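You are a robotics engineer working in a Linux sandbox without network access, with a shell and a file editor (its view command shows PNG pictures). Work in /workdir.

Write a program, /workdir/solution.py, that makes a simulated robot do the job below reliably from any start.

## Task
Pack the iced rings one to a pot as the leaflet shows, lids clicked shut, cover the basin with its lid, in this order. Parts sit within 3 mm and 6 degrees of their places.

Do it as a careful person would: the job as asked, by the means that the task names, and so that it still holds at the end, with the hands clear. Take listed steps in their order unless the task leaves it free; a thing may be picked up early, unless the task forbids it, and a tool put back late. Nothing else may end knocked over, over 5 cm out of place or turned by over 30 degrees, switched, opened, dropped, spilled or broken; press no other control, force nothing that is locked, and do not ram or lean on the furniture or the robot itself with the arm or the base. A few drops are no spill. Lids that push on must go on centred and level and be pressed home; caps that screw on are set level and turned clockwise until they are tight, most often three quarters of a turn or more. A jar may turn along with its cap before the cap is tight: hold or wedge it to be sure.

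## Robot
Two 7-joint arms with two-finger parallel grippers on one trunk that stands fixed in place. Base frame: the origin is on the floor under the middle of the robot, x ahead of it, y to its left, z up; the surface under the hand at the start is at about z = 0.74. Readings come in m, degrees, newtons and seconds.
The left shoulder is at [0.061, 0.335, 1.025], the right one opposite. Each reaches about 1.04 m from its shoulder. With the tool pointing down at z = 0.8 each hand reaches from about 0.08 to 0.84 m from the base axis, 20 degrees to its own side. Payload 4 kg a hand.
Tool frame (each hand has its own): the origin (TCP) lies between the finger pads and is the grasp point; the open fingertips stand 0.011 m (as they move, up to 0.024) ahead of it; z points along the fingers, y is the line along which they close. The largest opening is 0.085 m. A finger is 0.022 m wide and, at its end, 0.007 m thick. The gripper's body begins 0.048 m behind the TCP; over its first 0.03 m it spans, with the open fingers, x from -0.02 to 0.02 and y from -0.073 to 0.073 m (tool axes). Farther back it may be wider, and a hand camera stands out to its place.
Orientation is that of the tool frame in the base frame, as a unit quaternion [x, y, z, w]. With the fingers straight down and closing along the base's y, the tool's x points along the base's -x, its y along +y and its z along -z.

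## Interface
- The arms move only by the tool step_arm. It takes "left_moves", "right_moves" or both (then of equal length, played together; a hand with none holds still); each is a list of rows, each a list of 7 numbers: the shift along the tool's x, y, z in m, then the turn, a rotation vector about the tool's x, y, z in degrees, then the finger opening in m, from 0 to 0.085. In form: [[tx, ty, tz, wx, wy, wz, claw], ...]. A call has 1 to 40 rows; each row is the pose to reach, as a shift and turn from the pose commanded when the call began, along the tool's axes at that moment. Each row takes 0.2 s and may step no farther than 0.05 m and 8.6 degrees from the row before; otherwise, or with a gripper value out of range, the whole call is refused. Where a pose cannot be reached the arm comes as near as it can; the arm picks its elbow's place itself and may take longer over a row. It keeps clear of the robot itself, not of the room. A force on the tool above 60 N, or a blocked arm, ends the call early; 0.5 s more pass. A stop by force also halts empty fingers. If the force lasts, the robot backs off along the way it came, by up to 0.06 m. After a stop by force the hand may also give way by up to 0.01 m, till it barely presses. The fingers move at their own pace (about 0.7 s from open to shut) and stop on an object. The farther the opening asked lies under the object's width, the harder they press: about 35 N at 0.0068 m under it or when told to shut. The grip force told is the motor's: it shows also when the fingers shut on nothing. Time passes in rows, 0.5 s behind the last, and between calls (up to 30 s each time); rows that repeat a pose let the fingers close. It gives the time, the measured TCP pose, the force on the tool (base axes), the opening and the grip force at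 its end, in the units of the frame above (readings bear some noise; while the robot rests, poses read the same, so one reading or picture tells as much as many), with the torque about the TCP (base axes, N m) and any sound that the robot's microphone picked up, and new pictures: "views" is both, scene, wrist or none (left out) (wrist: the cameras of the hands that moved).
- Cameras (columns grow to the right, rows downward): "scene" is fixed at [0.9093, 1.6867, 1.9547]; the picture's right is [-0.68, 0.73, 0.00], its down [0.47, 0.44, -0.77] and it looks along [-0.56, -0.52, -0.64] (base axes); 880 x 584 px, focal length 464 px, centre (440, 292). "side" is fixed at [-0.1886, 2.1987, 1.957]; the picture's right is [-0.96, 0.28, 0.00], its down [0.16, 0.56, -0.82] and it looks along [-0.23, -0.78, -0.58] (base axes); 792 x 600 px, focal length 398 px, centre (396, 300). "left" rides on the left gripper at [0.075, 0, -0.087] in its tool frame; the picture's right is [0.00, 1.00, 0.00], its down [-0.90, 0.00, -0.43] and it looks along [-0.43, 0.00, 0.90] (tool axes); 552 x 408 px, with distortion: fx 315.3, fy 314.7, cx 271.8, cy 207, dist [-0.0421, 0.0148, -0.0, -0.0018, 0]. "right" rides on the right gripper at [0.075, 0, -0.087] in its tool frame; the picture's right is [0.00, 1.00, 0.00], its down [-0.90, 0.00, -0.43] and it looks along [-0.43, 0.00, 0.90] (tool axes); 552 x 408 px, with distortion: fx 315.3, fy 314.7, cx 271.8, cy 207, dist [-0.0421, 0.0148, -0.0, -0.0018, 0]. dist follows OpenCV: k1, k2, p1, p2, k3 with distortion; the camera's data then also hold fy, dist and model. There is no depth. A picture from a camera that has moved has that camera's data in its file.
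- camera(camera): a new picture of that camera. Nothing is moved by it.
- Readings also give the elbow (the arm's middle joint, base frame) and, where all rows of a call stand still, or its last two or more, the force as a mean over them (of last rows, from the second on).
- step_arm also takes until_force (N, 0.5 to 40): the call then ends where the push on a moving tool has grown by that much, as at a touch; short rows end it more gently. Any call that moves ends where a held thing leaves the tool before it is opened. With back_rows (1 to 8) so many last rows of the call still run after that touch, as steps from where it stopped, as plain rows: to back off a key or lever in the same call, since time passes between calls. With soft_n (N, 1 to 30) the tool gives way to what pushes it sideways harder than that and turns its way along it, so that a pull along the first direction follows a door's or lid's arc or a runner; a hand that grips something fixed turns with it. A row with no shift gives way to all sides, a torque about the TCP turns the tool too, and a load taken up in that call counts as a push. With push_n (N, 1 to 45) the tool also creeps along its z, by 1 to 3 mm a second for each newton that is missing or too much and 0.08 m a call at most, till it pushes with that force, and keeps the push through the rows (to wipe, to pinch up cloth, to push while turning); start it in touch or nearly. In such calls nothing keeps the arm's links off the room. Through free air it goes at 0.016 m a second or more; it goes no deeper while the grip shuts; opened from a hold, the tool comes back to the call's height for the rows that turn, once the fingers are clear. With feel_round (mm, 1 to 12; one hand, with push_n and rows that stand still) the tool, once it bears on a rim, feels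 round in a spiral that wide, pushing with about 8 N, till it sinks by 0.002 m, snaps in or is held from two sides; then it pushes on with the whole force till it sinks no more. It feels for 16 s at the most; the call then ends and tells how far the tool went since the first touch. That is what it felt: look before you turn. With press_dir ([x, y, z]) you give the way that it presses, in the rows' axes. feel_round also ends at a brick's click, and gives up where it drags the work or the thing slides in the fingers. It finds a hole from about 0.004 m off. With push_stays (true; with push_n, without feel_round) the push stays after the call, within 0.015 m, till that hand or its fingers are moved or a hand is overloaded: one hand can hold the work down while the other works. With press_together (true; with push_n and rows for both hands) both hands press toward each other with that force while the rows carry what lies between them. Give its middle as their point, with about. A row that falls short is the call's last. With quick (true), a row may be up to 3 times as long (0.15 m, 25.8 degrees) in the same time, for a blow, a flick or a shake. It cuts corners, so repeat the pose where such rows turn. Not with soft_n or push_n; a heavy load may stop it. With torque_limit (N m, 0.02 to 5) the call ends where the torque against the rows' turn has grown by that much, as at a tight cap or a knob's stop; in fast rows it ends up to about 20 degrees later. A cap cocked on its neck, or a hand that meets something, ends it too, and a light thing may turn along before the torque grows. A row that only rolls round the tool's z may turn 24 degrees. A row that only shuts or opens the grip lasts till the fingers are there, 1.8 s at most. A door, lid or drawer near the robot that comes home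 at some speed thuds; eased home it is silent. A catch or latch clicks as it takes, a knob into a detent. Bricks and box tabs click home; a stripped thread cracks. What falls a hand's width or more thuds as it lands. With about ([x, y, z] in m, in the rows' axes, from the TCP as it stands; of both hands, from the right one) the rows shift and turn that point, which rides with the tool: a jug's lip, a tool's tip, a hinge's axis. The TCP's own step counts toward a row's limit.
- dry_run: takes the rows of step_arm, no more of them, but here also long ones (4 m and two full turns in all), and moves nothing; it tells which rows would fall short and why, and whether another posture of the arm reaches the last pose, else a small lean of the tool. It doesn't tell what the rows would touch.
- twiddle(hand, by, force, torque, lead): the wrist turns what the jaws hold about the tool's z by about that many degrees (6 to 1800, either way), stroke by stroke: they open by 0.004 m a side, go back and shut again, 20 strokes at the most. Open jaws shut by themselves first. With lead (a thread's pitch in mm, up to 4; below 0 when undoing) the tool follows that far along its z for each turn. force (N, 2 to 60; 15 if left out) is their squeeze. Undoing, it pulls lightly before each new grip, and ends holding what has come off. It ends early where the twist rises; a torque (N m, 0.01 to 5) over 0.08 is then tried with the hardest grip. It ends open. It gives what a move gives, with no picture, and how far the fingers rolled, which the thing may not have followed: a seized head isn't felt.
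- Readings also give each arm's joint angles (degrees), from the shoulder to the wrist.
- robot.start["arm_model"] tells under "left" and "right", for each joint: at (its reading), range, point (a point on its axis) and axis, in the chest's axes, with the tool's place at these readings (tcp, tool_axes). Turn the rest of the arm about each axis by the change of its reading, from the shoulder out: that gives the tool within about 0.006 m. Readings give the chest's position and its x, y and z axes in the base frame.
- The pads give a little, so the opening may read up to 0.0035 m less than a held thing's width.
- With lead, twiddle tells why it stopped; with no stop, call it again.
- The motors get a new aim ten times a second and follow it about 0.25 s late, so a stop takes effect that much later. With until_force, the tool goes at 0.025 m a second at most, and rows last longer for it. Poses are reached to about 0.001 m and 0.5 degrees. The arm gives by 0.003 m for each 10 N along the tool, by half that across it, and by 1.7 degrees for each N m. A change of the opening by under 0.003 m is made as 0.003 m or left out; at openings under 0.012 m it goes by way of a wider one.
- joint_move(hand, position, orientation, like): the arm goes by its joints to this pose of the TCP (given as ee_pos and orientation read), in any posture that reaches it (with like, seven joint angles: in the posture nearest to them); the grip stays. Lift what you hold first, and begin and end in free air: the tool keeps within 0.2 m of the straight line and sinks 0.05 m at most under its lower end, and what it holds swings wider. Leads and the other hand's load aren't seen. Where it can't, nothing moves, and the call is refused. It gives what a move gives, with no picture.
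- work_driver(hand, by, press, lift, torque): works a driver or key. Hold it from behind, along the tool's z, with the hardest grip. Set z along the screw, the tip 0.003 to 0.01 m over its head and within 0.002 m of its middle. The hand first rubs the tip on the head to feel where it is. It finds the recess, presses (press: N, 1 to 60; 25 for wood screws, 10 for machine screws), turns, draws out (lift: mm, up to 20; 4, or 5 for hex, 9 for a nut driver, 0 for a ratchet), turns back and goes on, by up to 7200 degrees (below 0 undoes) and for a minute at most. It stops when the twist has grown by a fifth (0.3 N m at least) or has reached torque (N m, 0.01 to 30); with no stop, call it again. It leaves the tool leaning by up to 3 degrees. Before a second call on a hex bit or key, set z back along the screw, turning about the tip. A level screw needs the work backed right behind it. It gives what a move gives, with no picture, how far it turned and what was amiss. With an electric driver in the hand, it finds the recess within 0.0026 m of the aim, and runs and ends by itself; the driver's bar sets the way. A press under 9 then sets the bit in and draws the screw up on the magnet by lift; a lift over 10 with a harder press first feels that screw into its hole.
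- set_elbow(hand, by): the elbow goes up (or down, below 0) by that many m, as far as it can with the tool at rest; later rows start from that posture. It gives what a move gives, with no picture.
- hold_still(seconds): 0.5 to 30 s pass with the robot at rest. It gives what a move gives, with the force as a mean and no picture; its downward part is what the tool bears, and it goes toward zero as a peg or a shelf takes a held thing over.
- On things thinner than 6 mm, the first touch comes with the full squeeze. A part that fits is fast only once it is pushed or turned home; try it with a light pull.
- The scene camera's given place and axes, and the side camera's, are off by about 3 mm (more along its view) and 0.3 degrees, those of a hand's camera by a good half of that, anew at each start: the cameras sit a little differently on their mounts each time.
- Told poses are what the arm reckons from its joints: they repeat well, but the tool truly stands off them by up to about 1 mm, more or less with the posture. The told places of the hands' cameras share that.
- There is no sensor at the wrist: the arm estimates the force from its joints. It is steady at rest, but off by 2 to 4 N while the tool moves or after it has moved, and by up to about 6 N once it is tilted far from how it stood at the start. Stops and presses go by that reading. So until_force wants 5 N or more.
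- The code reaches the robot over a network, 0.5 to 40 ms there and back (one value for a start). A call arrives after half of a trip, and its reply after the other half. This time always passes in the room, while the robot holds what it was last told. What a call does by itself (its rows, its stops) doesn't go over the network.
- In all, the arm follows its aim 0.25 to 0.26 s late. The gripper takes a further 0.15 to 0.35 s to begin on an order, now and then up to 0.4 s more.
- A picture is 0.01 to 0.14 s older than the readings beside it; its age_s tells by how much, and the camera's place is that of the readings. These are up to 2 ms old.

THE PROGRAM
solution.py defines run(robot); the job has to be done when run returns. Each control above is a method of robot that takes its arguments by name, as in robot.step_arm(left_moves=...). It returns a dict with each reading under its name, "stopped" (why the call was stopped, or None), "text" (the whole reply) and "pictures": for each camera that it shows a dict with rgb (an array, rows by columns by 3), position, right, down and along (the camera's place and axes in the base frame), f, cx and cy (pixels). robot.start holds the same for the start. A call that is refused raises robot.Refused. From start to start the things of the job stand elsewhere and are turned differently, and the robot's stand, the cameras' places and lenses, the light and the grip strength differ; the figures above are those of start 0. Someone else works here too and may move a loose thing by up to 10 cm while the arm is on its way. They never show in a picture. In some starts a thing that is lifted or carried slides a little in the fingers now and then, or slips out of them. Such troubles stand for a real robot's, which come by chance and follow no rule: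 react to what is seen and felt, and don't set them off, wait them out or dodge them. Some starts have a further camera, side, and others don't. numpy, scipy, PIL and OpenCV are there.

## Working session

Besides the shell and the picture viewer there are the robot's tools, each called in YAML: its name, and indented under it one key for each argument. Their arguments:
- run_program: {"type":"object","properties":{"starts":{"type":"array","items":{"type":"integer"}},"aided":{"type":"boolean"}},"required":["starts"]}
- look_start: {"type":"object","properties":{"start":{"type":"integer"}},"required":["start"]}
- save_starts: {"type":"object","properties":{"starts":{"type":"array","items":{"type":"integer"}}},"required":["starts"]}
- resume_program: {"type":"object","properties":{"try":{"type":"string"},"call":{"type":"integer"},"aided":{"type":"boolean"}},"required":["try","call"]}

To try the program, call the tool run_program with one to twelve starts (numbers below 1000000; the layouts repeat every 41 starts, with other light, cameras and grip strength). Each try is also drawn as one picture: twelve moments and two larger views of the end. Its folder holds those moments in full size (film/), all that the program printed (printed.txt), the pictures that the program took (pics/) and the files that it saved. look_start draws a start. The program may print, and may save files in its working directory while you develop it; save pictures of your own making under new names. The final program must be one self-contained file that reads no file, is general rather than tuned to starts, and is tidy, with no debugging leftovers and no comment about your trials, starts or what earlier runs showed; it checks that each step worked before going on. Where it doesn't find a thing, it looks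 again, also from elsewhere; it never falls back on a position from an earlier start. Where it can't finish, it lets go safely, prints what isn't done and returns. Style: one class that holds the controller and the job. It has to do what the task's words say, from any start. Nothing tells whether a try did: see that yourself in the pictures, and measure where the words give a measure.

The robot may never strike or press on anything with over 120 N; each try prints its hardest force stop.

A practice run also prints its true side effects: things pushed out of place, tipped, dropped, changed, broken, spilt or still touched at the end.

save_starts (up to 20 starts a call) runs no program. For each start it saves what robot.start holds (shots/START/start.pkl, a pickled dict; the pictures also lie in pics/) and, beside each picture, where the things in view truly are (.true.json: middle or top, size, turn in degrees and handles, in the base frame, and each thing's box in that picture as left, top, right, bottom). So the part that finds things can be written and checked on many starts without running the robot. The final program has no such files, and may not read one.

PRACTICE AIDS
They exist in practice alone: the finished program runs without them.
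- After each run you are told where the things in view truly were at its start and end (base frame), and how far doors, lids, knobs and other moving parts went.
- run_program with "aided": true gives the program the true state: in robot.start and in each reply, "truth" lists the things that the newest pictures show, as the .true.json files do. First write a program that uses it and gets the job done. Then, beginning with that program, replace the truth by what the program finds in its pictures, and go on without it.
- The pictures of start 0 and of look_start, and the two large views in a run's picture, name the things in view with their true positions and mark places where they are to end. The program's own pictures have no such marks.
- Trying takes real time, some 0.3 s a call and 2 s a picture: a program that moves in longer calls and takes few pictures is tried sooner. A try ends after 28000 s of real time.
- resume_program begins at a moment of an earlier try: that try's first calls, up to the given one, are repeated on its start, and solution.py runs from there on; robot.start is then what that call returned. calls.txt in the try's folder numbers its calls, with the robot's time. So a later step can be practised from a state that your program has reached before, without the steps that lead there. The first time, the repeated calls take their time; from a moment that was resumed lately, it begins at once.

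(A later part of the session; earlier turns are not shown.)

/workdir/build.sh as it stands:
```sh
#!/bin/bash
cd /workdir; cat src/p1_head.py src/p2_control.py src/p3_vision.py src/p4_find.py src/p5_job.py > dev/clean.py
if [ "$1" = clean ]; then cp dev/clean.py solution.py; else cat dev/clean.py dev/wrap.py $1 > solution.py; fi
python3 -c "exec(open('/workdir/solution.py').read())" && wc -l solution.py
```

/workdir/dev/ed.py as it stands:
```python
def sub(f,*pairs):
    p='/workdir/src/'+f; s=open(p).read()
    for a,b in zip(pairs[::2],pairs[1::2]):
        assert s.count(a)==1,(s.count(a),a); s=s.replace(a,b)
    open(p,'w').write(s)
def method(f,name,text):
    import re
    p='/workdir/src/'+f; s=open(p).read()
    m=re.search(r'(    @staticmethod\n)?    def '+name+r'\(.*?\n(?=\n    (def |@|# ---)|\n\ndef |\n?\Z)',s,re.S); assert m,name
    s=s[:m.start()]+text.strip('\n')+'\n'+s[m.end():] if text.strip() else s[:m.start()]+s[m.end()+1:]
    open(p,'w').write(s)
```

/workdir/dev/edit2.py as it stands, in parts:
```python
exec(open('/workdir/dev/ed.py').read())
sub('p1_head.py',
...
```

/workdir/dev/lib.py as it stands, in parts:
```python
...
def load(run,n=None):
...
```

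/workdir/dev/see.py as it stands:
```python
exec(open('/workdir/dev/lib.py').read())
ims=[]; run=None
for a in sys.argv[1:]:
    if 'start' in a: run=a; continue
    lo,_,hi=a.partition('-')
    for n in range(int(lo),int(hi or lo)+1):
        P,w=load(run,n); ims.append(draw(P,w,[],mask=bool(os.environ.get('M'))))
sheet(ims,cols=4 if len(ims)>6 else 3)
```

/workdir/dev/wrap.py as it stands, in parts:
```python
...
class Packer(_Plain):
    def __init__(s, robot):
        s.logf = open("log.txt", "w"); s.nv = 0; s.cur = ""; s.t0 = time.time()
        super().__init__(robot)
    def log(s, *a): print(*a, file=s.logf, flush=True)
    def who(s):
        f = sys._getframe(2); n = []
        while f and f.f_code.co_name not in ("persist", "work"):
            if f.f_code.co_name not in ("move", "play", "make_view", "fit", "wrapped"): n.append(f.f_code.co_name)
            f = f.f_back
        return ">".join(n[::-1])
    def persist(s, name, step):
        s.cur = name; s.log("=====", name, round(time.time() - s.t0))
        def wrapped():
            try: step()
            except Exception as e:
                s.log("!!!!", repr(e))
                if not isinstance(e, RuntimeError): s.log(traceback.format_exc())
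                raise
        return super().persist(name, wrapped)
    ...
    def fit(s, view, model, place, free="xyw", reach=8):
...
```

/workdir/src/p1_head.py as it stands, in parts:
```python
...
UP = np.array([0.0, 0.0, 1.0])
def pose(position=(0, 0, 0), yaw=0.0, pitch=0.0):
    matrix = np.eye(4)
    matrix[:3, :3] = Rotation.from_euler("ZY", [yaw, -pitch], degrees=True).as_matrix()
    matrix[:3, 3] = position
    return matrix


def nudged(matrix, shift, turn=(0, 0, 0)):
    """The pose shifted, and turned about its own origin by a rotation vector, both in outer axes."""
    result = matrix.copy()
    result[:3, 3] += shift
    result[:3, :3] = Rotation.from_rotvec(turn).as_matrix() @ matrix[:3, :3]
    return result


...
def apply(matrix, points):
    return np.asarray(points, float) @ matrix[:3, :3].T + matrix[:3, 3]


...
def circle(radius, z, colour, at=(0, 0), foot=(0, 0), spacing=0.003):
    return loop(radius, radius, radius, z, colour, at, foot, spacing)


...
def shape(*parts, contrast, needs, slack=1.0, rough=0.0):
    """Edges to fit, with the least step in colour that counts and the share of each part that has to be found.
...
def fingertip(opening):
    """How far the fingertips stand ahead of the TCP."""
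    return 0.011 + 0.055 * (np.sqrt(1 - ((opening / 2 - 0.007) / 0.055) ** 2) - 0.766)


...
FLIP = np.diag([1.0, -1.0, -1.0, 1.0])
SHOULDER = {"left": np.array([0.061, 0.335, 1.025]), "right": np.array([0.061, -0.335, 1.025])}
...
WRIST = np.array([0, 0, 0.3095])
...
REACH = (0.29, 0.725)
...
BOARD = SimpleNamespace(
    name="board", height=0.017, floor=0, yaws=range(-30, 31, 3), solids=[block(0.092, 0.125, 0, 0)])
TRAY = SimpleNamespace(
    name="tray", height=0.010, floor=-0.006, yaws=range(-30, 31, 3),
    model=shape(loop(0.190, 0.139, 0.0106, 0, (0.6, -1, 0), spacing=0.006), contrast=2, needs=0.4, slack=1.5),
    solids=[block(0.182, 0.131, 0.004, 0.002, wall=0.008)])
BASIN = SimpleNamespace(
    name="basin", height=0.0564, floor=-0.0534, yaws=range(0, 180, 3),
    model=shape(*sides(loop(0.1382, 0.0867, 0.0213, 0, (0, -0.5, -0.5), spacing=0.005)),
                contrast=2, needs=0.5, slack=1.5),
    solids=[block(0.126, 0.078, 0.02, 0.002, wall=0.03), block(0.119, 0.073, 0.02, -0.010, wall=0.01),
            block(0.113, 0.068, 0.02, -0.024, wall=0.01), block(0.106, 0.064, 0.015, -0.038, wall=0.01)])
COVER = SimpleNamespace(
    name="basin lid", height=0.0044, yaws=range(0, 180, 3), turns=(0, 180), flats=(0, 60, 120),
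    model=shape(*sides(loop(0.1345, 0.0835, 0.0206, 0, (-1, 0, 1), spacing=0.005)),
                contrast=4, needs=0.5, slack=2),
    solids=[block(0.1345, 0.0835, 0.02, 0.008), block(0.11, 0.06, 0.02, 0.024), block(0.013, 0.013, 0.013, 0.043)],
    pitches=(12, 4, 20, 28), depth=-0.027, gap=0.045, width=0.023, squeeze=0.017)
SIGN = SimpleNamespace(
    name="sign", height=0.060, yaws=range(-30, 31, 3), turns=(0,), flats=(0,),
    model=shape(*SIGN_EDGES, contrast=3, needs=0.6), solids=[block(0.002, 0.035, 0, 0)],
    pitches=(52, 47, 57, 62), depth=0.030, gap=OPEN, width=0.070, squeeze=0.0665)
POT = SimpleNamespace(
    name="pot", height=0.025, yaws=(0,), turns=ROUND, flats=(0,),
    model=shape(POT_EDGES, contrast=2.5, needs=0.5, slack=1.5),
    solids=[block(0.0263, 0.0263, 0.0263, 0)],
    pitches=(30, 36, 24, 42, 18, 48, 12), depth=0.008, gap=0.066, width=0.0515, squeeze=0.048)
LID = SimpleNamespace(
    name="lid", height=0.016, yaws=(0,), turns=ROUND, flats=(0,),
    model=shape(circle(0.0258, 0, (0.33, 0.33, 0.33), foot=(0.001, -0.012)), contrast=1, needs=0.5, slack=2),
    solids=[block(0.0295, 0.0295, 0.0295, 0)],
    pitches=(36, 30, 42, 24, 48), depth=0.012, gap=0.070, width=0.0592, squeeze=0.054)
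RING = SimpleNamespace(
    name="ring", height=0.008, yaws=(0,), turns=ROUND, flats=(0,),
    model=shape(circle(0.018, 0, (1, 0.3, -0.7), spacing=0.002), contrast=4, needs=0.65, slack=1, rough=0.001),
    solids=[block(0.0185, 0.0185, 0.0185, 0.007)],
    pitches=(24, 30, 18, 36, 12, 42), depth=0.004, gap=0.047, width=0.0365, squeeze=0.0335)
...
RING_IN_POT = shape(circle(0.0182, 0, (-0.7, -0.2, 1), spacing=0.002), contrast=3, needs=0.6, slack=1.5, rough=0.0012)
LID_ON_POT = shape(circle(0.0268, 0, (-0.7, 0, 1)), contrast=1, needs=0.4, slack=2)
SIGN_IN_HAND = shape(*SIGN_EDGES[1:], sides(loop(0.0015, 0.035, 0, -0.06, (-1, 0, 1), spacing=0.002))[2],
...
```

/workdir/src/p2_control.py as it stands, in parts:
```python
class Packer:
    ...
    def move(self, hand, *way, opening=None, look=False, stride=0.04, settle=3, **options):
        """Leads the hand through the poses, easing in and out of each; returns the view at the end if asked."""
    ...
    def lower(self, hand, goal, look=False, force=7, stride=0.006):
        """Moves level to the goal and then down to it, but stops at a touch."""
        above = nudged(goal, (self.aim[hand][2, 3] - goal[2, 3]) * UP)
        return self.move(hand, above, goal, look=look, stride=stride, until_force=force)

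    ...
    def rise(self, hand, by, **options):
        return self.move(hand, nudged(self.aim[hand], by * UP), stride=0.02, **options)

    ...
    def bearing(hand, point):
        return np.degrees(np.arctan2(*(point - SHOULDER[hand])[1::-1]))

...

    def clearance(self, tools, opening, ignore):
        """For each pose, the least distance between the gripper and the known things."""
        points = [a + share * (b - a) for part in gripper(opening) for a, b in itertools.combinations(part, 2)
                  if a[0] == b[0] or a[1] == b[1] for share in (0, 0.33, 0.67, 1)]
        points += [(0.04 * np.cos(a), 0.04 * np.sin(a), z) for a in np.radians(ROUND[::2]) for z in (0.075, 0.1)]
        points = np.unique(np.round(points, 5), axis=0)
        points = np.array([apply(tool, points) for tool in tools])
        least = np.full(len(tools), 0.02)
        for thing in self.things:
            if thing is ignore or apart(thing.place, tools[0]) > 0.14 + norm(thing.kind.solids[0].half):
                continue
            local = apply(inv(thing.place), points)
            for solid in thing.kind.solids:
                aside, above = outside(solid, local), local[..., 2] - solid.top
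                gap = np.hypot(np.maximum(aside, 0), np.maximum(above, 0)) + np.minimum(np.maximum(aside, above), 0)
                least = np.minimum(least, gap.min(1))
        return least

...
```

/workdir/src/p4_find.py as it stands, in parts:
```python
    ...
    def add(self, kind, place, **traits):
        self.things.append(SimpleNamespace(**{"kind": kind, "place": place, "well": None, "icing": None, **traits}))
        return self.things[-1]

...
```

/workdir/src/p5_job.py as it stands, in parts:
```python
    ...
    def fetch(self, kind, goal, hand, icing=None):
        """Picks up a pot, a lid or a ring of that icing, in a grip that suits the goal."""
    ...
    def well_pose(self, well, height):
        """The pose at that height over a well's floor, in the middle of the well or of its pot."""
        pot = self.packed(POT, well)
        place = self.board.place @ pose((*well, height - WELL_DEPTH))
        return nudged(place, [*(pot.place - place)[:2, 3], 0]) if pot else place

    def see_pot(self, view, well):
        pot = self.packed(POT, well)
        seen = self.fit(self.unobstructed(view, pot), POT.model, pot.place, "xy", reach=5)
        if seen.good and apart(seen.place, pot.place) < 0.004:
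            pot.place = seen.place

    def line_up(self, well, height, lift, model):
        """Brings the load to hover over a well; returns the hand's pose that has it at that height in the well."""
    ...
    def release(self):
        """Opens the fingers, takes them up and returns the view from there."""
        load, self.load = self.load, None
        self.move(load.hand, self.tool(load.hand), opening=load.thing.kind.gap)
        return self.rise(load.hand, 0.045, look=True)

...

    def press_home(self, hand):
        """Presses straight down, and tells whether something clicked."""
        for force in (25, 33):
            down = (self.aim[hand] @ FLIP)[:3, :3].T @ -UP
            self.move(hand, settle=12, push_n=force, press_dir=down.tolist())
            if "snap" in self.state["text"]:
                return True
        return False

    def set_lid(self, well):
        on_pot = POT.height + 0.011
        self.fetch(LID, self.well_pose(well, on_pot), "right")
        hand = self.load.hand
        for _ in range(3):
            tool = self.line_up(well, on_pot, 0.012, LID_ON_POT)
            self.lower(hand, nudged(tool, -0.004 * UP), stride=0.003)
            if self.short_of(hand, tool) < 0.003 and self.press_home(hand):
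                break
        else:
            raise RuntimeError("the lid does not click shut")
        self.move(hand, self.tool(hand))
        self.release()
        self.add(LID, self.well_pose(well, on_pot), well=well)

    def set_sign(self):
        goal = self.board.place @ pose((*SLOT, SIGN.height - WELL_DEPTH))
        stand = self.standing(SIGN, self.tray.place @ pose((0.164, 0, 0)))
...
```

View /workdir/v/a.png

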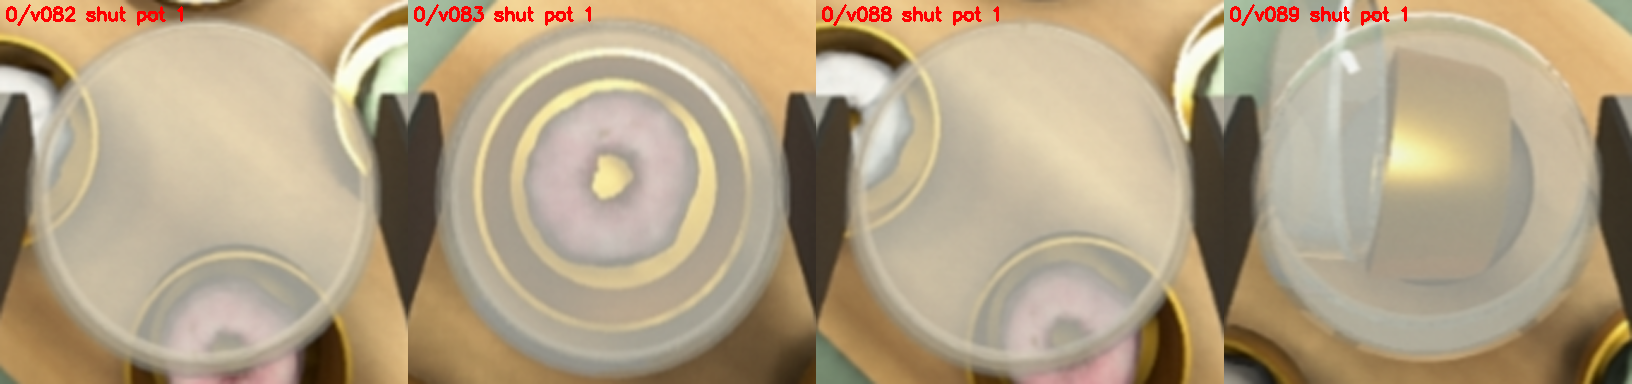

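```bash
cd /workdir; cat > dev/edit3.py <<'E'
exec(open('/workdir/dev/ed.py').read())
sub('p1_head.py',
'''LID_ON_POT = shape(circle(0.0268, 0, (-0.7, 0, 1)), contrast=1, needs=0.4, slack=2)''',
'''LID_ON_POT = shape(circle(0.0295, -0.006, (-0.6, 0, 1), foot=(0, -0.01)), contrast=2, needs=0.5, slack=2)''')
sub('p2_control.py','''    def clearance(self''','''    def touching(self, hand, point):
        """The steepest pose within reach that has the lowest edge of the shut fingertips at the point."""
        for pitch in range(6, 60, 3):
            turn = pose(yaw=self.bearing(hand, point), pitch=pitch)
            tool = nudged(turn, point - apply(turn, [-0.011, 0, -fingertip(0)]))
            if norm(apply(tool, WRIST) - SHOULDER[hand]) < REACH[1] - 0.02:
                break
        return tool

    def clearance(self''')
method('p5_job.py','press_home','''
    def press_home(self, hand, lid):
        """Presses the lid's middle with the shut fingertips, and tells whether it clicked."""
        tool = self.touching(hand, lid[:3, 3])
        self.move(hand, nudged(tool, 0.03 * UP), opening=0, stride=0.02)
        self.lower(hand, nudged(tool, 0.002 * UP))
        heard = ""
        for force in (23, 30):
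            if "snap" not in heard:
                self.move(hand, settle=14, push_n=force, press_dir=((tool @ FLIP)[:3, :3].T @ -UP).tolist())
                heard += self.state["text"]
        self.rise(hand, 0.06)
        return "snap" in heard
''')
method('p5_job.py','set_lid','''
    def set_lid(self, well):
        on_pot = POT.height + 0.011
        self.fetch(LID, self.well_pose(well, on_pot), "right")
        hand = self.load.hand
        tool = self.line_up(well, on_pot, 0.012, LID_ON_POT)
        self.lower(hand, nudged(tool, -0.002 * UP), stride=0.003)
        view = self.release()
        above = self.aim[hand]
        self.see_pot(view, well)
        seen = self.fit(view, LID_ON_POT, self.well_pose(well, on_pot), "xy")
        clicked = self.press_home(hand, seen.place)
        view = self.move(hand, above, opening=LID.gap, settle=5, look=True)
        self.see_pot(view, well)
        seen = self.fit(view, LID_ON_POT, self.well_pose(well, on_pot), "xy")
        self.add(LID, self.well_pose(well, on_pot), well=well)
''')
E
python3 dev/edit3.py
python3 - <<'E'
p='/workdir/dev/wrap.py'; s=open(p).read()
s=s.replace('''        super().__init__(robot)
''','''        super().__init__(robot)
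        s.skip = None
        if "RESUME" in globals():
            import base64
            d = pickle.loads(base64.b64decode(RESUME)); s.skip = d["step"]; s.mount = d["mount"]; s.busy = d["busy"]
            s.rightmost = d["rightmost"]; s.opening = d["opening"]
            K = {k.name: k for k in (BOARD, TRAY, BASIN, COVER, SIGN, POT, LID, RING)}
            for t in d["things"]:
                t = dict(t); t = s.add(K[t.pop("kind")], **t)
                for a, k in (("board", BOARD), ("tray", TRAY), ("basin", BASIN), ("cover", COVER)):
                    if t.kind is k: setattr(s, a, t)
    def snapshot(s, name):
        pickle.dump(dict(step=name, time=s.state["time_s"], mount=s.mount, busy=s.busy, rightmost=s.rightmost, opening=s.opening,
                         things=[{**vars(t), "kind": t.kind.name} for t in s.things]), open("s_" + name.replace(" ", "_") + ".pkl", "wb"))
''')
s=s.replace('''        s.cur = name; s.log("=====", name, round(time.time() - s.t0))
''','''        if s.skip not in (None, name): return True
        s.skip = None
        if name == globals().get("STOP"): s.skip = "nothing"; return True
        s.snapshot(name)
        s.cur = name; s.log("=====", name, round(time.time() - s.t0))
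''')
open(p,'w').write(s)
E
cat > dev/resume.py <<'E'
import sys,pickle,base64,os,re
run,step=sys.argv[1:3]; d=pickle.load(open(f'/workdir/runs/{run}/s_{step}.pkl','rb'))
open('/workdir/dev/x_res.py','w').write(f'\nRESUME={base64.b64encode(pickle.dumps(d)).decode()!r}\n'+(f'STOP={sys.argv[3].replace("_"," ")!r}\n' if len(sys.argv)>3 else '')+(open(os.environ['X']).read() if 'X' in os.environ else ''))
os.system('/workdir/build.sh dev/x_res.py')
print([l.strip() for l in open(f'/workdir/runs/{run}/calls.txt') if abs(float(l.split()[1])-d['time'])<.15])
E
python3 - <<'E'
import pickle
d=pickle.load(open('/workdir/runs/015_start0/v079.pkl','rb'))
pickle.dump(dict(step='shut pot 1',time=496.1,mount=d['mount'],busy=None,rightmost=-.42,opening=dict(left=.047,right=.066),things=[dict(kind=k,place=p,well=w,icing=i) for k,p,w,i in d['things']]),open('/workdir/runs/015_start0/s_shut_pot_1.pkl','wb'))
E
python3 dev/resume.py 015_start0 shut_pot_1
cat > dev/lg.sh <<'E'
#!/bin/bash
# lg.sh run from to [grep-pattern]
sed -n "/===== $2/,/===== $3/p" /workdir/runs/$1/log.txt | grep -E "${4:-.}" | grep -v " notice " | sed -E "s/ q \[[^]]*\] ey [-0-9.]*//; s/\['stops so far: [0-9]+'\]//; s/'stops so far: [0-9]+', //; s/ +/ /g; s/set_[a-z]+>//" | cut -c1-${W:-200}
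E
chmod +x dev/lg.sh
```

```text
1059 solution.py
['160 496.1 s step_arm']
```

resume_program:
  try: "015_start0"
  call: 160
  aided: true

```text
start 0: the program ran to its end; ended at 869 s after 128 calls; force stops 0; side effects: none; picture: runs/016_start0/film.png
truly, at the start (base frame, m): filling board middle [0.67, 0.081, 0.748], turned -92.0 degrees; biscuit pot middle [0.424, -0.135, 0.756], turned -88.0 degrees; iced ring middle [0.552, 0.472, 0.75], turned 143.0 degrees; biscuit pot middle [0.427, -0.221, 0.756], turned -88.0 degrees; iced ring middle [0.663, 0.519, 0.75], turned -167.0 degrees; biscuit pot middle [0.43, -0.307, 0.756], turned -88.0 degrees; iced ring middle [0.584, 0.514, 0.75], turned -117.0 degrees; biscuit pot middle [0.503, -0.132, 0.756], turned -88.0 degrees; iced ring middle [0.569, 0.395, 0.75], turned -67.0 degrees; biscuit pot middle [0.506, -0.218, 0.756], turned -88.0 degrees; iced ring middle [0.615, 0.555, 0.75], turned -17.0 degrees; biscuit pot middle [0.509, -0.304, 0.756], turned -88.0 degrees; iced ring middle [0.6, 0.436, 0.75], turned 33.0 degrees; flavour sign middle [0.727, -0.211, 0.774], turned -88.0 degrees; pot lid middle [0.582, -0.13, 0.752], turned -88.0 degrees; pot lid middle [0.585, -0.216, 0.752], turned -88.0 degrees
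truly, at the end (base frame, m): filling board middle [0.678, 0.088, 0.748], turned -92.0 degrees; biscuit pot middle [0.631, 0.168, 0.759], turned -102.0 degrees; iced ring middle [0.71, 0.166, 0.758], turned 159.0 degrees; biscuit pot middle [0.628, 0.089, 0.759], turned -20.0 degrees; iced ring middle [0.625, 0.009, 0.758], turned 138.0 degrees; biscuit pot middle [0.626, 0.009, 0.759], turned -60.0 degrees; biscuit pot middle [0.711, 0.166, 0.759], turned -70.0 degrees; iced ring middle [0.632, 0.169, 0.758], turned -112.0 degrees; biscuit pot middle [0.708, 0.086, 0.759], turned -57.0 degrees; iced ring middle [0.626, 0.089, 0.758], turned -123.0 degrees; biscuit pot middle [0.705, 0.006, 0.759], turned -51.0 degrees; iced ring middle [0.708, 0.085, 0.758], turned 19.0 degrees; flavour sign middle [0.756, 0.085, 0.777], turned -92.0 degrees; pot lid middle [0.705, 0.006, 0.774], turned -101.0 degrees; pot lid middle [0.708, 0.086, 0.775], turned -61.0 degrees; pot lid middle [0.628, 0.089, 0.775], turned -30.0 degrees
set the sign up: it found no way there; nothing moved
The job is done.
```

```bash
cd /workdir; dev/lg.sh 016_start0 "shut pot 1" "set the sign" "=====|press_home n|LID_ON|see_pot|set_lid>lower|press_home>rise|still_there" | awk '/still_there/{if(c++%2)next}1' | head -80 | W=190 cut -c1-175
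```

```text
===== shut pot 1 0
 fit BOARD still_there ok sup 1.00 sh 0.63 [0.6698 0.082 0.757 ] y-2.4 d [-1.7 1.8 0. ] err [-0.2 1. ] top 0.757 tilt 0
 fit POT see_pot ok sup 0.52 sh 0.94 [0.7036 0.1605 0.772 ] y-2.4 d [ 0.1 -0.1 0. ] err [-0.4 0.5] top 0.772 tilt 0
 fit LID_ON_POT line_up ok sup 1.00 sh 0.80 [0.7029 0.1602 0.7952] y37.7 d [-1. -0.8 0. ] err [120.9 290.2] top 0.76 tilt 0
 524.3 r lower n12 p [0.7033 0.1597 0.7924] y38 pi36 e [ 0.7 -0.1 1.8] 0.4 F [-2.2, 1.4, 3.1] w 0.0592 20.3 
 fit POT see_pot ok sup 0.84 sh 1.00 [0.7038 0.1611 0.772 ] y-2.4 d [0. 0.9 0. ] err [-0.2 0.1] top 0.772 tilt 0
 fit LID_ON_POT set_lid ok sup 1.00 sh 1.00 [0.7043 0.1611 0.783 ] y-2.4 d [ 0.5 -0. 0. ] err [122.3 291.1] top 0.76 tilt 0
 529.3 r press_home n6 p [0.7047 0.1617 0.8385] y38 pi24 e [-0. 0.3 -0.4] 0.3 F [-1.3, 1.2, -0.4] w 0.0 27.5 
 535.5 r press_home n14 p [0.7074 0.1632 0.8071] y37 pi25 e [ 2.7 1.8 -3.7] 1.3 F [-8.4, -3.9, 23.0] w 0.0 24.8 ['heard: snap']
 537.6 r press_home>rise n8 p [0.706 0.1618 0.8423] y37 pi24 e [ -1.4 -1.4 -24.8] 1.3 F [-1.7, 1.7, -1.1] w 0.0 28.1 
 fit POT see_pot ok sup 0.77 sh 1.00 [0.7047 0.1613 0.772 ] y-2.4 d [0.9 0.2 0. ] err [-0.3 0.3] top 0.772 tilt 0
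 fit LID_ON_POT set_lid ok sup 1.00 sh 1.00 [0.705 0.1612 0.783 ] y-2.4 d [ 0.3 -0.2 0. ] err [123. 291.2] top 0.76 tilt 0
===== shut pot 2 31
 fit BOARD still_there ok sup 1.00 sh 0.74 [0.6719 0.0833 0.757 ] y-2.6 d [1.8 1.6 0. ] err [-0.1 0.3] top 0.757 tilt 0
 fit POT see_pot NO sup 0.45 sh 1.00 [0.7013 0.0825 0.772 ] y-2.6 d [-0.1 -0.2 0. ] err [-0.7 0.5] top 0.772 tilt 0
 fit LID_ON_POT line_up ok sup 1.00 sh 0.78 [0.7002 0.0831 0.7954] y37.7 d [-1.1 -0.1 0. ] err [-0.8 0.1] top 0.796 tilt 0
 566.0 r lower n12 p [0.7001 0.0813 0.7929] y37 pi36 e [0.1 0.4 2. ] 0.1 F [-1.3, 0.9, 2.6] w 0.0579 17.0 
 fit POT see_pot ok sup 0.79 sh 1.00 [0.7017 0.0828 0.772 ] y-2.6 d [0.4 0. 0. ] err [-0.3 -0.2] top 0.772 tilt 0
 fit LID_ON_POT set_lid ok sup 1.00 sh 1.00 [0.7021 0.0832 0.783 ] y-2.6 d [0.3 0.4 0. ] err [0.1 0.2] top 0.783 tilt 0
 571.6 r press_home n8 p [0.7062 0.0856 0.8383] y33 pi15 e [ 0.3 -0.1 -0.2] 0.3 F [-1.1, 0.1, -0.1] w 0.0 26.6 
 577.9 r press_home n14 p [0.7084 0.0868 0.8081] y33 pi16 e [ 2.4 1.2 -2.3] 0.8 F [-8.0, -4.6, 23.2] w 0.0 24.7 
 581.2 r press_home n14 p [0.7089 0.0873 0.8079] y33 pi16 e [ 0.5 0.5 -0.2] 0.2 F [-10.0, -5.8, 30.2] w 0.0 25.1 
 583.3 r press_home>rise n8 p [0.7067 0.0862 0.8393] y33 pi15 e [ -1.9 -0.8 -28.7] 0.8 F [-1.1, 0.8, -2.0] w 0.0 26.5 
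 fit POT see_pot ok sup 0.78 sh 1.00 [0.7025 0.083 0.772 ] y-2.6 d [0.8 0.2 0. ] err [-0.5 -0. ] top 0.772 tilt 0
 fit LID_ON_POT set_lid ok sup 1.00 sh 1.00 [0.7028 0.0833 0.783 ] y-2.6 d [0.2 0.3 0. ] err [-0.2 0.3] top 0.783 tilt 0
===== shut pot 3 65
 fit BOARD still_there ok sup 1.00 sh 0.59 [0.6735 0.0845 0.757 ] y-2.5 d [1.8 1.2 0. ] err [-0.5 0.5] top 0.757 tilt 0
 fit POT see_pot NO sup 0.47 sh 1.00 [0.6997 0.0039 0.772 ] y-2.5 d [-0.4 -0.5 0. ] err [-0.3 0.9] top 0.772 tilt 0
 fit LID_ON_POT line_up ok sup 1.00 sh 0.77 [0.7001 0.004 0.795 ] y27.7 d [-0.5 -0.3 0. ] err [0.1 0. ] top 0.796 tilt 1
 609.8 r lower n12 p [0.6982 0.0035 0.7923] y27 pi36 e [0.2 0.2 1.7] 0.4 F [-2.7, 0.3, 2.6] w 0.0582 16.9 
 fit POT see_pot ok sup 0.79 sh 1.00 [0.7003 0.0041 0.772 ] y-2.5 d [-0.1 0. 0. ] err [-0.7 0.1] top 0.772 tilt 0
 fit LID_ON_POT set_lid ok sup 1.00 sh 1.00 [0.7004 0.0046 0.783 ] y-2.5 d [0.1 0.5 0. ] err [-0.6 0.6] top 0.783 tilt 0
 615.4 r press_home n9 p [0.7069 0.0082 0.8374] y28 pi9 e [ 0.1 0.3 -0.5] 0.2 F [-1.1, 0.6, 0.1] w 0.0 28.3 
 621.6 r press_home n14 p [0.7097 0.0095 0.8061] y28 pi10 e [ 3. 1.4 -3.7] 0.9 F [-6.2, -2.8, 23.4] w 0.0 24.9 ['heard: snap']
 623.7 r press_home>rise n8 p [0.7077 0.0084 0.8444] y28 pi9 e [ -2. -1.1 -21.7] 1.0 F [-1.1, 0.7, -1.0] w 0.0 28.1 
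 fit POT see_pot ok sup 0.78 sh 1.00 [0.7016 0.0041 0.772 ] y-2.5 d [ 1.3 -0. 0. ] err [-0.4 0.1] top 0.772 tilt 0
 fit LID_ON_POT set_lid ok sup 1.00 sh 1.00 [0.7018 0.0042 0.783 ] y-2.5 d [0.3 0.1 0. ] err [-0.2 0.2] top 0.782 tilt 0
===== shut pot 4 94
 fit BOARD still_there ok sup 1.00 sh 0.43 [0.6747 0.0856 0.757 ] y-2.1 d [0.9 1.4 0. ] err [-0.3 0.6] top 0.757 tilt 0
 fit POT see_pot ok sup 0.51 sh 0.95 [0.6275 0.1664 0.772 ] y-2.1 d [-0.4 -0.6 0. ] err [-0.5 0.4] top 0.772 tilt 0
 fit LID_ON_POT line_up ok sup 1.00 sh 0.77 [0.6269 0.1663 0.7949] y37.4 d [-0.4 0. 0. ] err [-78.1 82.3] top 0.783 tilt 0
 650.8 r lower n12 p [0.6261 0.1645 0.7923] y38 pi36 e [0.7 0.1 1.4] 0.1 F [-1.6, 0.8, 2.3] w 0.0582 17.2 
 fit POT see_pot ok sup 0.78 sh 1.00 [0.6279 0.1666 0.772 ] y-2.0 d [0.2 0.2 0. ] err [-1.1 0.6] top 0.772 tilt 0
 fit LID_ON_POT set_lid ok sup 1.00 sh 1.00 [0.6284 0.1661 0.783 ] y-2.0 d [ 0.5 -0.5 0. ] err [-76.6 82.1] top 0.783 tilt 0
 656.3 r press_home n8 p [0.6331 0.17 0.8379] y42 pi12 e [ 0.3 -0. -0.3] 0.2 F [-1.4, 1.1, -0.9] w 0.0 25.1 
 662.5 r press_home n14 p [0.6336 0.1726 0.8065] y42 pi13 e [ 1. 2.6 -3.7] 0.9 F [-7.7, -3.4, 22.3] w 0.0 25.3 ['heard: snap']
 664.6 r press_home>rise n8 p [0.6334 0.1707 0.8438] y42 pi12 e [ -0.2 -1.9 -22.7] 0.7 F [-0.2, 1.3, -2.3] w 0.0 25.3 
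 fit POT see_pot ok sup 0.75 sh 1.00 [0.6281 0.1667 0.772 ] y-2.0 d [0.2 0.1 0. ] err [-0.9 0.7] top 0.772 tilt 0
 fit LID_ON_POT set_lid ok sup 1.00 sh 1.00 [0.6284 0.1666 0.783 ] y-2.0 d [ 0.3 -0.2 0. ] err [-76.6 82.6] top 0.783 tilt 0
===== shut pot 5 124
 fit BOARD still_there ok sup 1.00 sh 0.51 [0.6755 0.086 0.757 ] y-2.1 d [0.4 0.3 0. ] err [-0.5 1. ] top 0.757 tilt 0
 fit POT see_pot ok sup 0.51 sh 0.95 [0.6247 0.0869 0.772 ] y-2.1 d [ 0. -0.5 0. ] err [-0.3 -0.1] top 0.772 tilt 0
 fit LID_ON_POT line_up ok sup 1.00 sh 0.80 [0.6237 0.0869 0.7951] y38.3 d [-1.2 -0.3 0. ] err [-81.3 2.9] top 0.783 tilt 0
 694.8 r lower n12 p [0.6234 0.0854 0.7923] y38 pi36 e [0.2 0.3 1.6] 0.3 F [-2.1, 0.4, 2.4] w 0.0592 20.2 
 fit POT see_pot ok sup 0.77 sh 1.00 [0.625 0.0874 0.772 ] y-2.2 d [0.5 0.7 0. ] err [-1. 0.4] top 0.772 tilt 0
 fit LID_ON_POT set_lid ok sup 1.00 sh 1.00 [0.6255 0.0877 0.783 ] y-2.2 d [0.5 0.3 0. ] err [-79.5 3.7] top 0.783 tilt 0
 700.5 r press_home n9 p [0.6321 0.0928 0.8369] y37 pi6 e [-0.2 -0. -0.5] 0.3 F [-1.3, 0.1, -0.9] w 0.0 24.7 
 706.8 r press_home n14 p [0.6335 0.0941 0.8069] y37 pi6 e [ 1.3 1.4 -2.7] 0.4 F [-7.1, -3.7, 23.4] w 0.0 24.8 
 710.1 r press_home n14 p [0.6361 0.096 0.8067] y37 pi7 e [ 2.6 1.9 -0.2] 0.6 F [-5.3, -2.4, 29.7] w 0.0 24.5 
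 712.2 r press_home>rise n8 p [0.6329 0.0935 0.8397] y37 pi6 e [ -3.2 -2.5 -27. ] 1.0 F [-1.7, 0.7, -1.5] w 0.0 24.9 
 fit POT see_pot ok sup 0.72 sh 1.00 [0.6269 0.089 0.772 ] y-2.2 d [1.9 1.6 0. ] err [-1.1 -0. ] top 0.772 tilt 0
 fit LID_ON_POT set_lid ok sup 1.00 sh 1.00 [0.6274 0.0893 0.783 ] y-2.2 d [0.5 0.3 0. ] err [-80.6 3.3] top 0.783 tilt 0
===== shut pot 6 161
 fit BOARD still_there ok sup 1.00 sh 0.37 [0.678 0.088 0.757] y-2.2 d [2.7 2.3 0. ] err [-0. 1.] top 0.757 tilt 0
 fit POT see_pot NO sup 0.46 sh 1.00 [0.6246 0.0096 0.772 ] y-2.2 d [-0.1 0.1 0. ] err [-0.4 0.6] top 0.772 tilt 0
 fit LID_ON_POT line_up ok sup 1.00 sh 0.77 [0.6233 0.0091 0.7945] y27.8 d [-0.9 -0.1 0. ] err [-81.7 3.1] top 0.782 tilt 0
 743.2 r lower n12 p [0.6234 0.0085 0.7926] y28 pi36 e [0.3 0.2 1.4] 0.2 F [-1.7, 1.7, 2.8] w 0.0582 16.7 
 fit POT see_pot ok sup 0.81 sh 1.00 [0.6247 0.0099 0.772 ] y-2.2 d [-0.1 0.5 0. ] err [-1.3 0.9] top 0.772 tilt 0
 fit LID_ON_POT set_lid ok sup 1.00 sh 1.00 [0.6254 0.0096 0.783 ] y-2.2 d [ 0.7 -0.3 0. ] err [-79.6 3.6] top 0.782 tilt 0
 749.2 r press_home n9 p [0.6321 0.0144 0.8371] y32 pi6 e [-0.5 0.3 -0.3] 0.1 F [-1.3, -0.8, 0.0] w 0.0 22.2 
 755.4 r press_home n14 p [0.6339 0.0149 0.8056] y32 pi6 e [ 1.4 0.8 -3.9] 0.5 F [-7.1, -1.8, 23.0] w 0.0 24.6 ['heard: snap']
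 757.5 r press_home>rise n8 p [0.6327 0.0141 0.8491] y31 pi6 e [ -1.2 -0.8 -16.5] 0.5 F [0.2, 0.9, -2.1] w 0.0 21.8 
 fit POT see_pot ok sup 0.77 sh 1.00 [0.6251 0.0096 0.772 ] y-2.2 d [ 0.4 -0.4 0. ] err [-0.9 0.6] top 0.772 tilt 0
 fit LID_ON_POT set_lid ok sup 1.00 sh 1.00 [0.6255 0.0096 0.783 ] y-2.2 d [0.4 0. 0. ] err [-79.5 3.6] top 0.782 tilt 0
===== set the sign up 195
```

View /workdir/runs/016_start0/film.png

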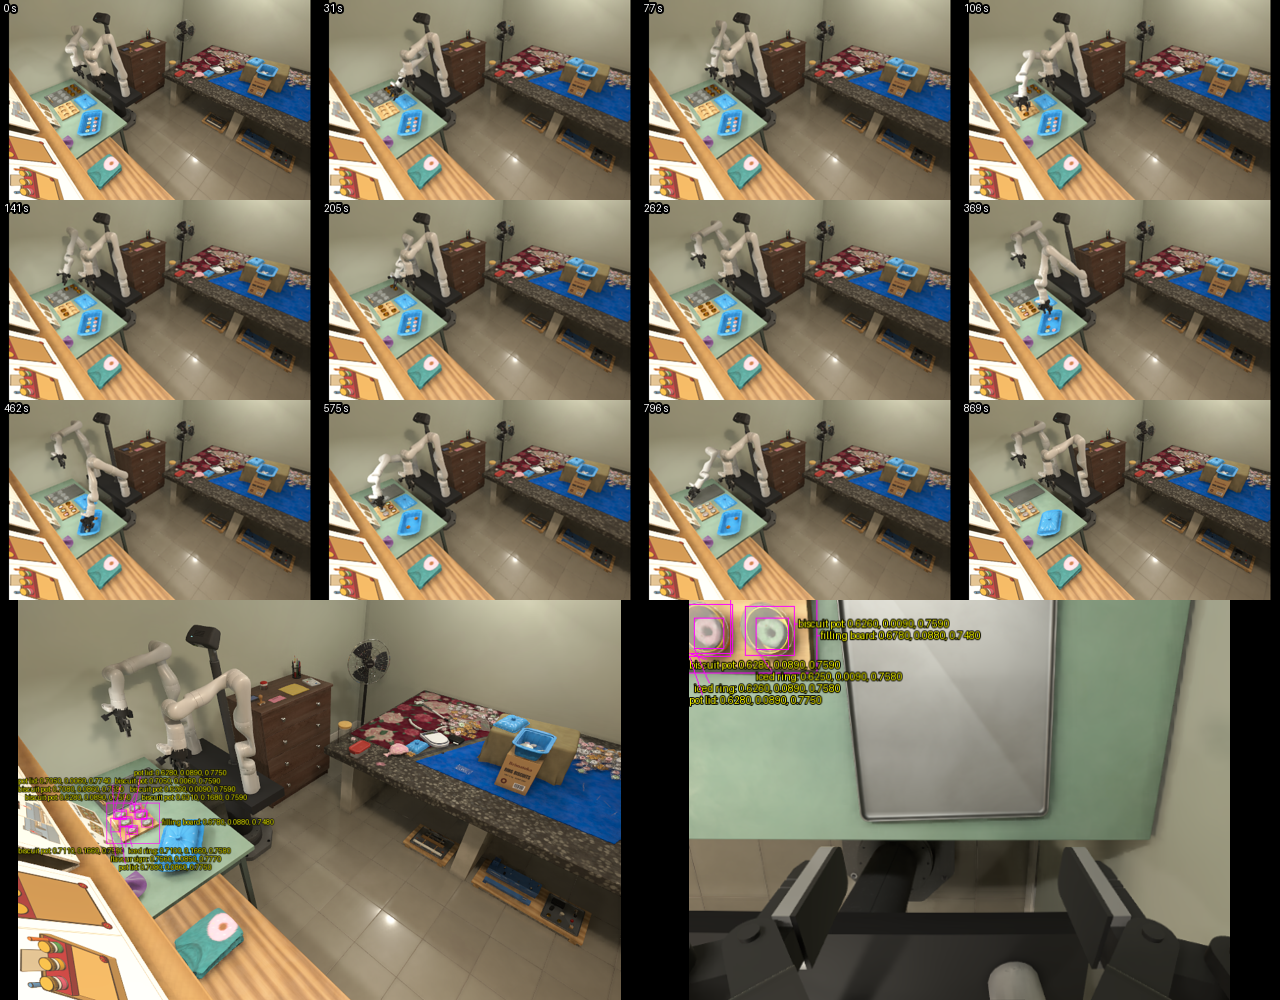

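```bash
cd /workdir; grep -A3 -B1 "===== set the sign" runs/016_start0/log.txt | cut -c1-220; sed -n '/===== set the sign/,$p' runs/016_start0/log.txt | grep -A12 '!!!!' | head -5 | cut -c1-200;  dev/lg.sh 016_start0 "set the sign" "xxx" "=====|fit|view|plan| [lr] (lower|take|release|set_)|!!" | cut -c1-170 | awk '/^ view/{printf "%s",$0;next}1'
```

```text
     fit LID_ON_POT set_lid ok sup 1.00 sh 1.00 [0.6255 0.0096 0.783 ] y-2.2 d [0.4 0.  0. ] err [-79.5   3.6] top 0.782 tilt 0
===== set the sign up 195
 765.0 r park>travel n20 p [ 0.4599 -0.2194  1.0903] y0 pi10 e [-0.1  0.6  0.3] 0.3 F [-0.2, 1.4, -1.2] w 0.0701 0.1 q [  80   34  104   93  143  -86 -156] ey -0.1 
 766.3 r recover n4 p [ 0.4599 -0.2194  1.0903] y0 pi10 e [0. 0. 0.] 0.0 F [-0.2, 1.4, -1.3] w 0.0806 0.0 q [  80   34  104   93  143  -86 -156] ey -0.1 
 767.6 r recover>travel n4 p [ 0.4599 -0.2194  1.0903] y0 pi10 e [0. 0. 0.] 0.0 F [-0.1, 1.5, -1.1] w 0.0806 0.0 q [  80   34  104   93  143  -86 -156] ey -0.1 
===== set the sign up 195
 786.5 r overlook>travel n16 p [ 0.6531 -0.2141 0.8641] y2 pi45 e [0.9 0.2 0.3] 0.5 F [-1.4, 1.1, 0.4] w 0.0851 0.1 
 view 38 fit SIGN spot ok sup 1.00 sh 1.00 [ 0.7274 -0.2106 0.8037] y1.9 d [-0.3 -0. -0.3] err [0.4 0.4] top 0.804 tilt 0
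 plan right sign [ 0.727 -0.211] yaw 2 pitch 52 clear 20.0 t 0.0
 788.5 r travel n7 p [ 0.7221 -0.2101 0.8486] y2 pi52 e [0.7 0.6 0.6] 0.3 F [-0.8, 0.5, -1.0] w 0.0851 0.0 
 790.6 r take>lower n8 p [ 0.7221 -0.2102 0.835 ] y2 pi52 e [0.7 0.5 0.4] 0.3 F [-0.6, 0.6, -0.9] w 0.0851 0.0 
 view 39 fit SIGN take ok sup 1.00 sh 1.00 [ 0.7273 -0.2108 0.804 ] y1.9 d [-0.1 -0.3 0. ] err [0.3 0.2] top 0.804 tilt 0
 794.4 r take>lower n16 p [ 0.7217 -0.2108 0.7929] y2 pi52 e [0.4 0.2 0.3] 0.3 F [-0.9, 1.3, 0.2] w 0.0851 0.0 
 796.4 r take n3 p [ 0.7217 -0.2108 0.793 ] y2 pi52 e [0.3 0.1 0.3] 0.2 F [-0.9, 1.3, 0.2] w 0.0701 13.4 
 797.9 r rise n5 p [ 0.7219 -0.2108 0.8179] y2 pi52 e [0.4 0.1 0.1] 0.1 F [0.1, 2.1, -2.3] w 0.0701 13.7 
 802.0 r travel n18 p [0.6898 0.0854 0.8665] y-2 pi52 e [-0.6 0.3 -0.5] 0.3 F [-0.7, -0.1, -1.3] w 0.0701 13.1 
 view 40 fit BOARD still_there ok sup 1.00 sh 0.53 [0.6784 0.0879 0.757 ] y-2.2 d [0.3 0. 0. ] err [ 0.4 -0.1] top 0.757 tilt 0
 804.0 r travel n7 p [0.7506 0.0851 0.8669] y-2 pi52 e [-0.2 -0.1 -0.1] 0.2 F [-0.9, 1.1, -0.8] w 0.0701 14.0 
 808.6 r lower n20 p [0.7559 0.0854 0.8099] y-2 pi52 e [ 0.1 0.4 -0.1] 0.2 F [0.4, 1.8, -0.9] w 0.0701 13.5 
 view 41 fit SIGN_IN_HAND set_sign NO sup 0.43 sh 0.78 [0.7611 0.0852 0.8208] y-2.4 d [-0.4 0.1 -0.1] err [0.1 0.2] top 0.821 tilt 0
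 fit BOARD set_sign ok sup 0.63 sh 0.85 [0.6785 0.0876 0.757 ] y-2.2 d [ 0.1 -0.2 0. ] err [ 0.5 -0.4] top 0.757 tilt 0
 810.1 r set_sign n4 p [0.7506 0.085 0.8089] y-2 pi52 e [-0.2 0. -0.1] 0.1 F [0.0, 0.4, -0.3] w 0.0701 13.8 
 view 42 814.2 r lower n18 p [0.7509 0.0851 0.7957] y-2 pi52 e [0.1 0.1 3.7] 0.2 F [-1.3, -0.7, 4.9] w 0.0701 13.0 
 view 43 816.2 r release n3 p [0.7508 0.0851 0.7957] y-2 pi52 e [-0.1 0. 0. ] 0.2 F [0.0, 0.3, -0.4] w 0.0851 0.2 
 818.1 r release>rise n7 p [0.7507 0.0852 0.8374] y-2 pi52 e [-0.2 0.1 -3.3] 0.1 F [-0.9, 0.0, -1.7] w 0.0851 0.0 
 view 44===== cover the basin 238
 823.6 r find_again>find>overlook>travel>park>travel n25 p [ 0.4602 -0.2208 1.0892] y0 pi10 e [ 0.2 -0.8 -0.8] 0.4 F [-0.6, 0.2, -0.9] w 0.0851 0.0 
 825.7 l find_again>find>overlook>travel n8 p [0.5163 0.4751 1.1081] y0 pi25 e [-0.5 0.6 0.4] 0.4 F [-1.5, -3.9, 1.1] w 0.0851 0.1 
 view 45 fit BASIN spot ok sup 1.00 sh 1.00 [0.5927 0.4745 0.7962] y53.2 d [ 0.2 -0. -0.2] 
 831.3 l find_again>find>overlook>travel n21 p [0.385 0.0845 1.1086] y0 pi25 e [ 1.3 -0.5 0.9] 0.3 F [-0.9, -3.0, -0.9] w 0.0851 0.0 
 view 46 fit COVER spot ok sup 1.00 sh 1.00 [0.4593 0.0844 0.7446] y89.8 d [-0.1 -0.6 0.2] 
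 plan left basin lid [0.459 0.084] yaw 30 pitch 12 clear 20.0 t 0.0
 835.1 l travel n13 p [0.4581 0.0832 0.917 ] y30 pi12 e [ 0.3 -0.4 0.1] 0.2 F [-2.1, -2.6, 0.0] w 0.0451 0.0 
 view 47 fit COVER still_there ok sup 1.00 sh 0.85 [0.459 0.0849 0.7444] y89.9 d [-0.2 0.4 0. ] 
 841.6 l take>lower n29 p [0.4578 0.0837 0.8253] y30 pi12 e [ 0.2 -0.3 0.4] 0.2 F [-1.4, -3.3, -0.1] w 0.0451 0.1 
 view 48 fit COVER take ok sup 1.00 sh 0.71 [0.4589 0.084 0.7444] y89.9 d [-0.1 -0.8 0. ] 
 844.6 l take>lower n12 p [0.4571 0.0829 0.7977] y30 pi12 e [-0.3 -0.3 0.8] 0.2 F [0.0, -1.0, 2.2] w 0.0451 0.0 
 846.3 l take n3 p [0.457 0.0826 0.7998] y30 pi12 e [-0.3 -0.5 2.6] 0.1 F [-2.6, -3.1, 6.3] w 0.0262 28.9 
 851.6 l travel n24 p [0.4895 0.4874 0.9091] y-7 pi12 e [-1.5 0.7 -2.7] 0.2 F [-3.9, -1.9, -2.0] w 0.0262 27.6 
 view 49 854.0 l travel n9 p [0.59 0.4746 0.8776] y-7 pi12 e [-0.3 -0.2 -0.2] 0.1 F [-2.9, -0.5, 0.0] w 0.0262 28.0 
 view 50 857.7 l lower n26 p [0.5907 0.4749 0.8544] y-7 pi12 e [ 0.4 0.1 17.6] 0.5 F [-2.8, -3.9, 1.4] w 0.0262 28.1 ["stopped in row 16 (left hand): the force on the tool change
 view 51 859.4 l release n3 p [0.5907 0.4748 0.8545] y-7 pi12 e [ 0. -0.1 0.1] 0.8 F [-0.9, -4.6, 0.3] w 0.0451 0.0 
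 861.3 l release>rise n7 p [0.5905 0.4747 0.8991] y-7 pi12 e [-0.2 -0.2 -0.3] 0.5 F [-1.6, -3.7, 0.5] w 0.0451 0.2 
 view 52 863.9 l overlook>travel n10 p [0.5309 0.4737 1.0204] y-0 pi25 e [ 0.3 -0.8 -0.2] 0.4 F [-1.6, -1.6, -1.3] w 0.0851 0.0 
 view 53===== clear the hands 278
```

```bash
cd /workdir; python3 dev/see.py 016_start0 39 41 44 48-53; cd /workdir; python3 -c "
import cv2
im=cv2.imread('v/a.png'); cv2.imwrite('v/a.png',cv2.resize(im,None,fx=.8,fy=.8,interpolation=cv2.INTER_AREA))"; grep -E "^ *[0-9.]+ r " runs/016_start0/log.txt | sed -E 's/^ *([0-9.]+) r ([^ ]*).* (y-?[0-9]+ pi[0-9]+).*(q \[[^]]*\]) ey ([-0-9.]*).*/\1 \2 \3 \4 \5/' | awk 'NR%6==0' | cut -c1-120
```

```text
515.8 set_lid>line_up>travel y37 pi36 q [ 27  51 -18  82  46  16 -37] -0.19
529.3 set_lid>press_home y38 pi24 q [ 29  68 -29  39  32  54 -12] -0.15
549.2 set_lid>fetch>take>lower y10 pi36 q [ 33  42  27 125  33 -25 -42] -0.18
566.0 set_lid>lower y37 pi36 q [ 20  59 -22  76  50  16 -33] -0.21
581.2 set_lid>press_home y33 pi16 q [ 25  69 -29  39  31  60 -11] -0.17
598.4 set_lid>fetch>take y40 pi36 q [ 10  45  -4 118  42 -21 -16] -0.29
613.0 set_lid>release>rise y27 pi36 q [ 22  49 -10  86  37  12 -32] -0.22
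629.3 set_lid>fetch>travel y40 pi36 q [-12  47 -36 101  48   9 -12] -0.4
647.8 set_lid>line_up>lower y37 pi36 q [ 39  55  -7  79  36  13 -36] -0.12
662.5 set_lid>press_home y42 pi13 q [ 36  69 -17  36  18  64  -6] -0.1
681.5 set_lid>fetch>take y-20 pi36 q [ 42  50  40 124  23 -17 -65] -0.12
698.0 set_lid>release>rise y38 pi36 q [ 26  48 -17  90  54  11 -45] -0.2
715.0 set_lid y39 pi36 q [ 25  48 -18  90  55  12 -45] -0.2
736.6 set_lid>line_up>travel y28 pi36 q [ 25  42 -11  99  72   9 -72] -0.22
752.1 set_lid>press_home>lower y32 pi6 q [  49   62   46   60  135  -67 -156] -0.05
767.6 recover>travel y0 pi10 q [  80   34  104   93  143  -86 -156] -0.1
796.4 set_sign>take y2 pi52 q [ 38  57  34 110  12 -32 -42] -0.12
814.2 set_sign>lower y-2 pi52 q [ 65  74  50  68 -10  15 -54] 0.03
```

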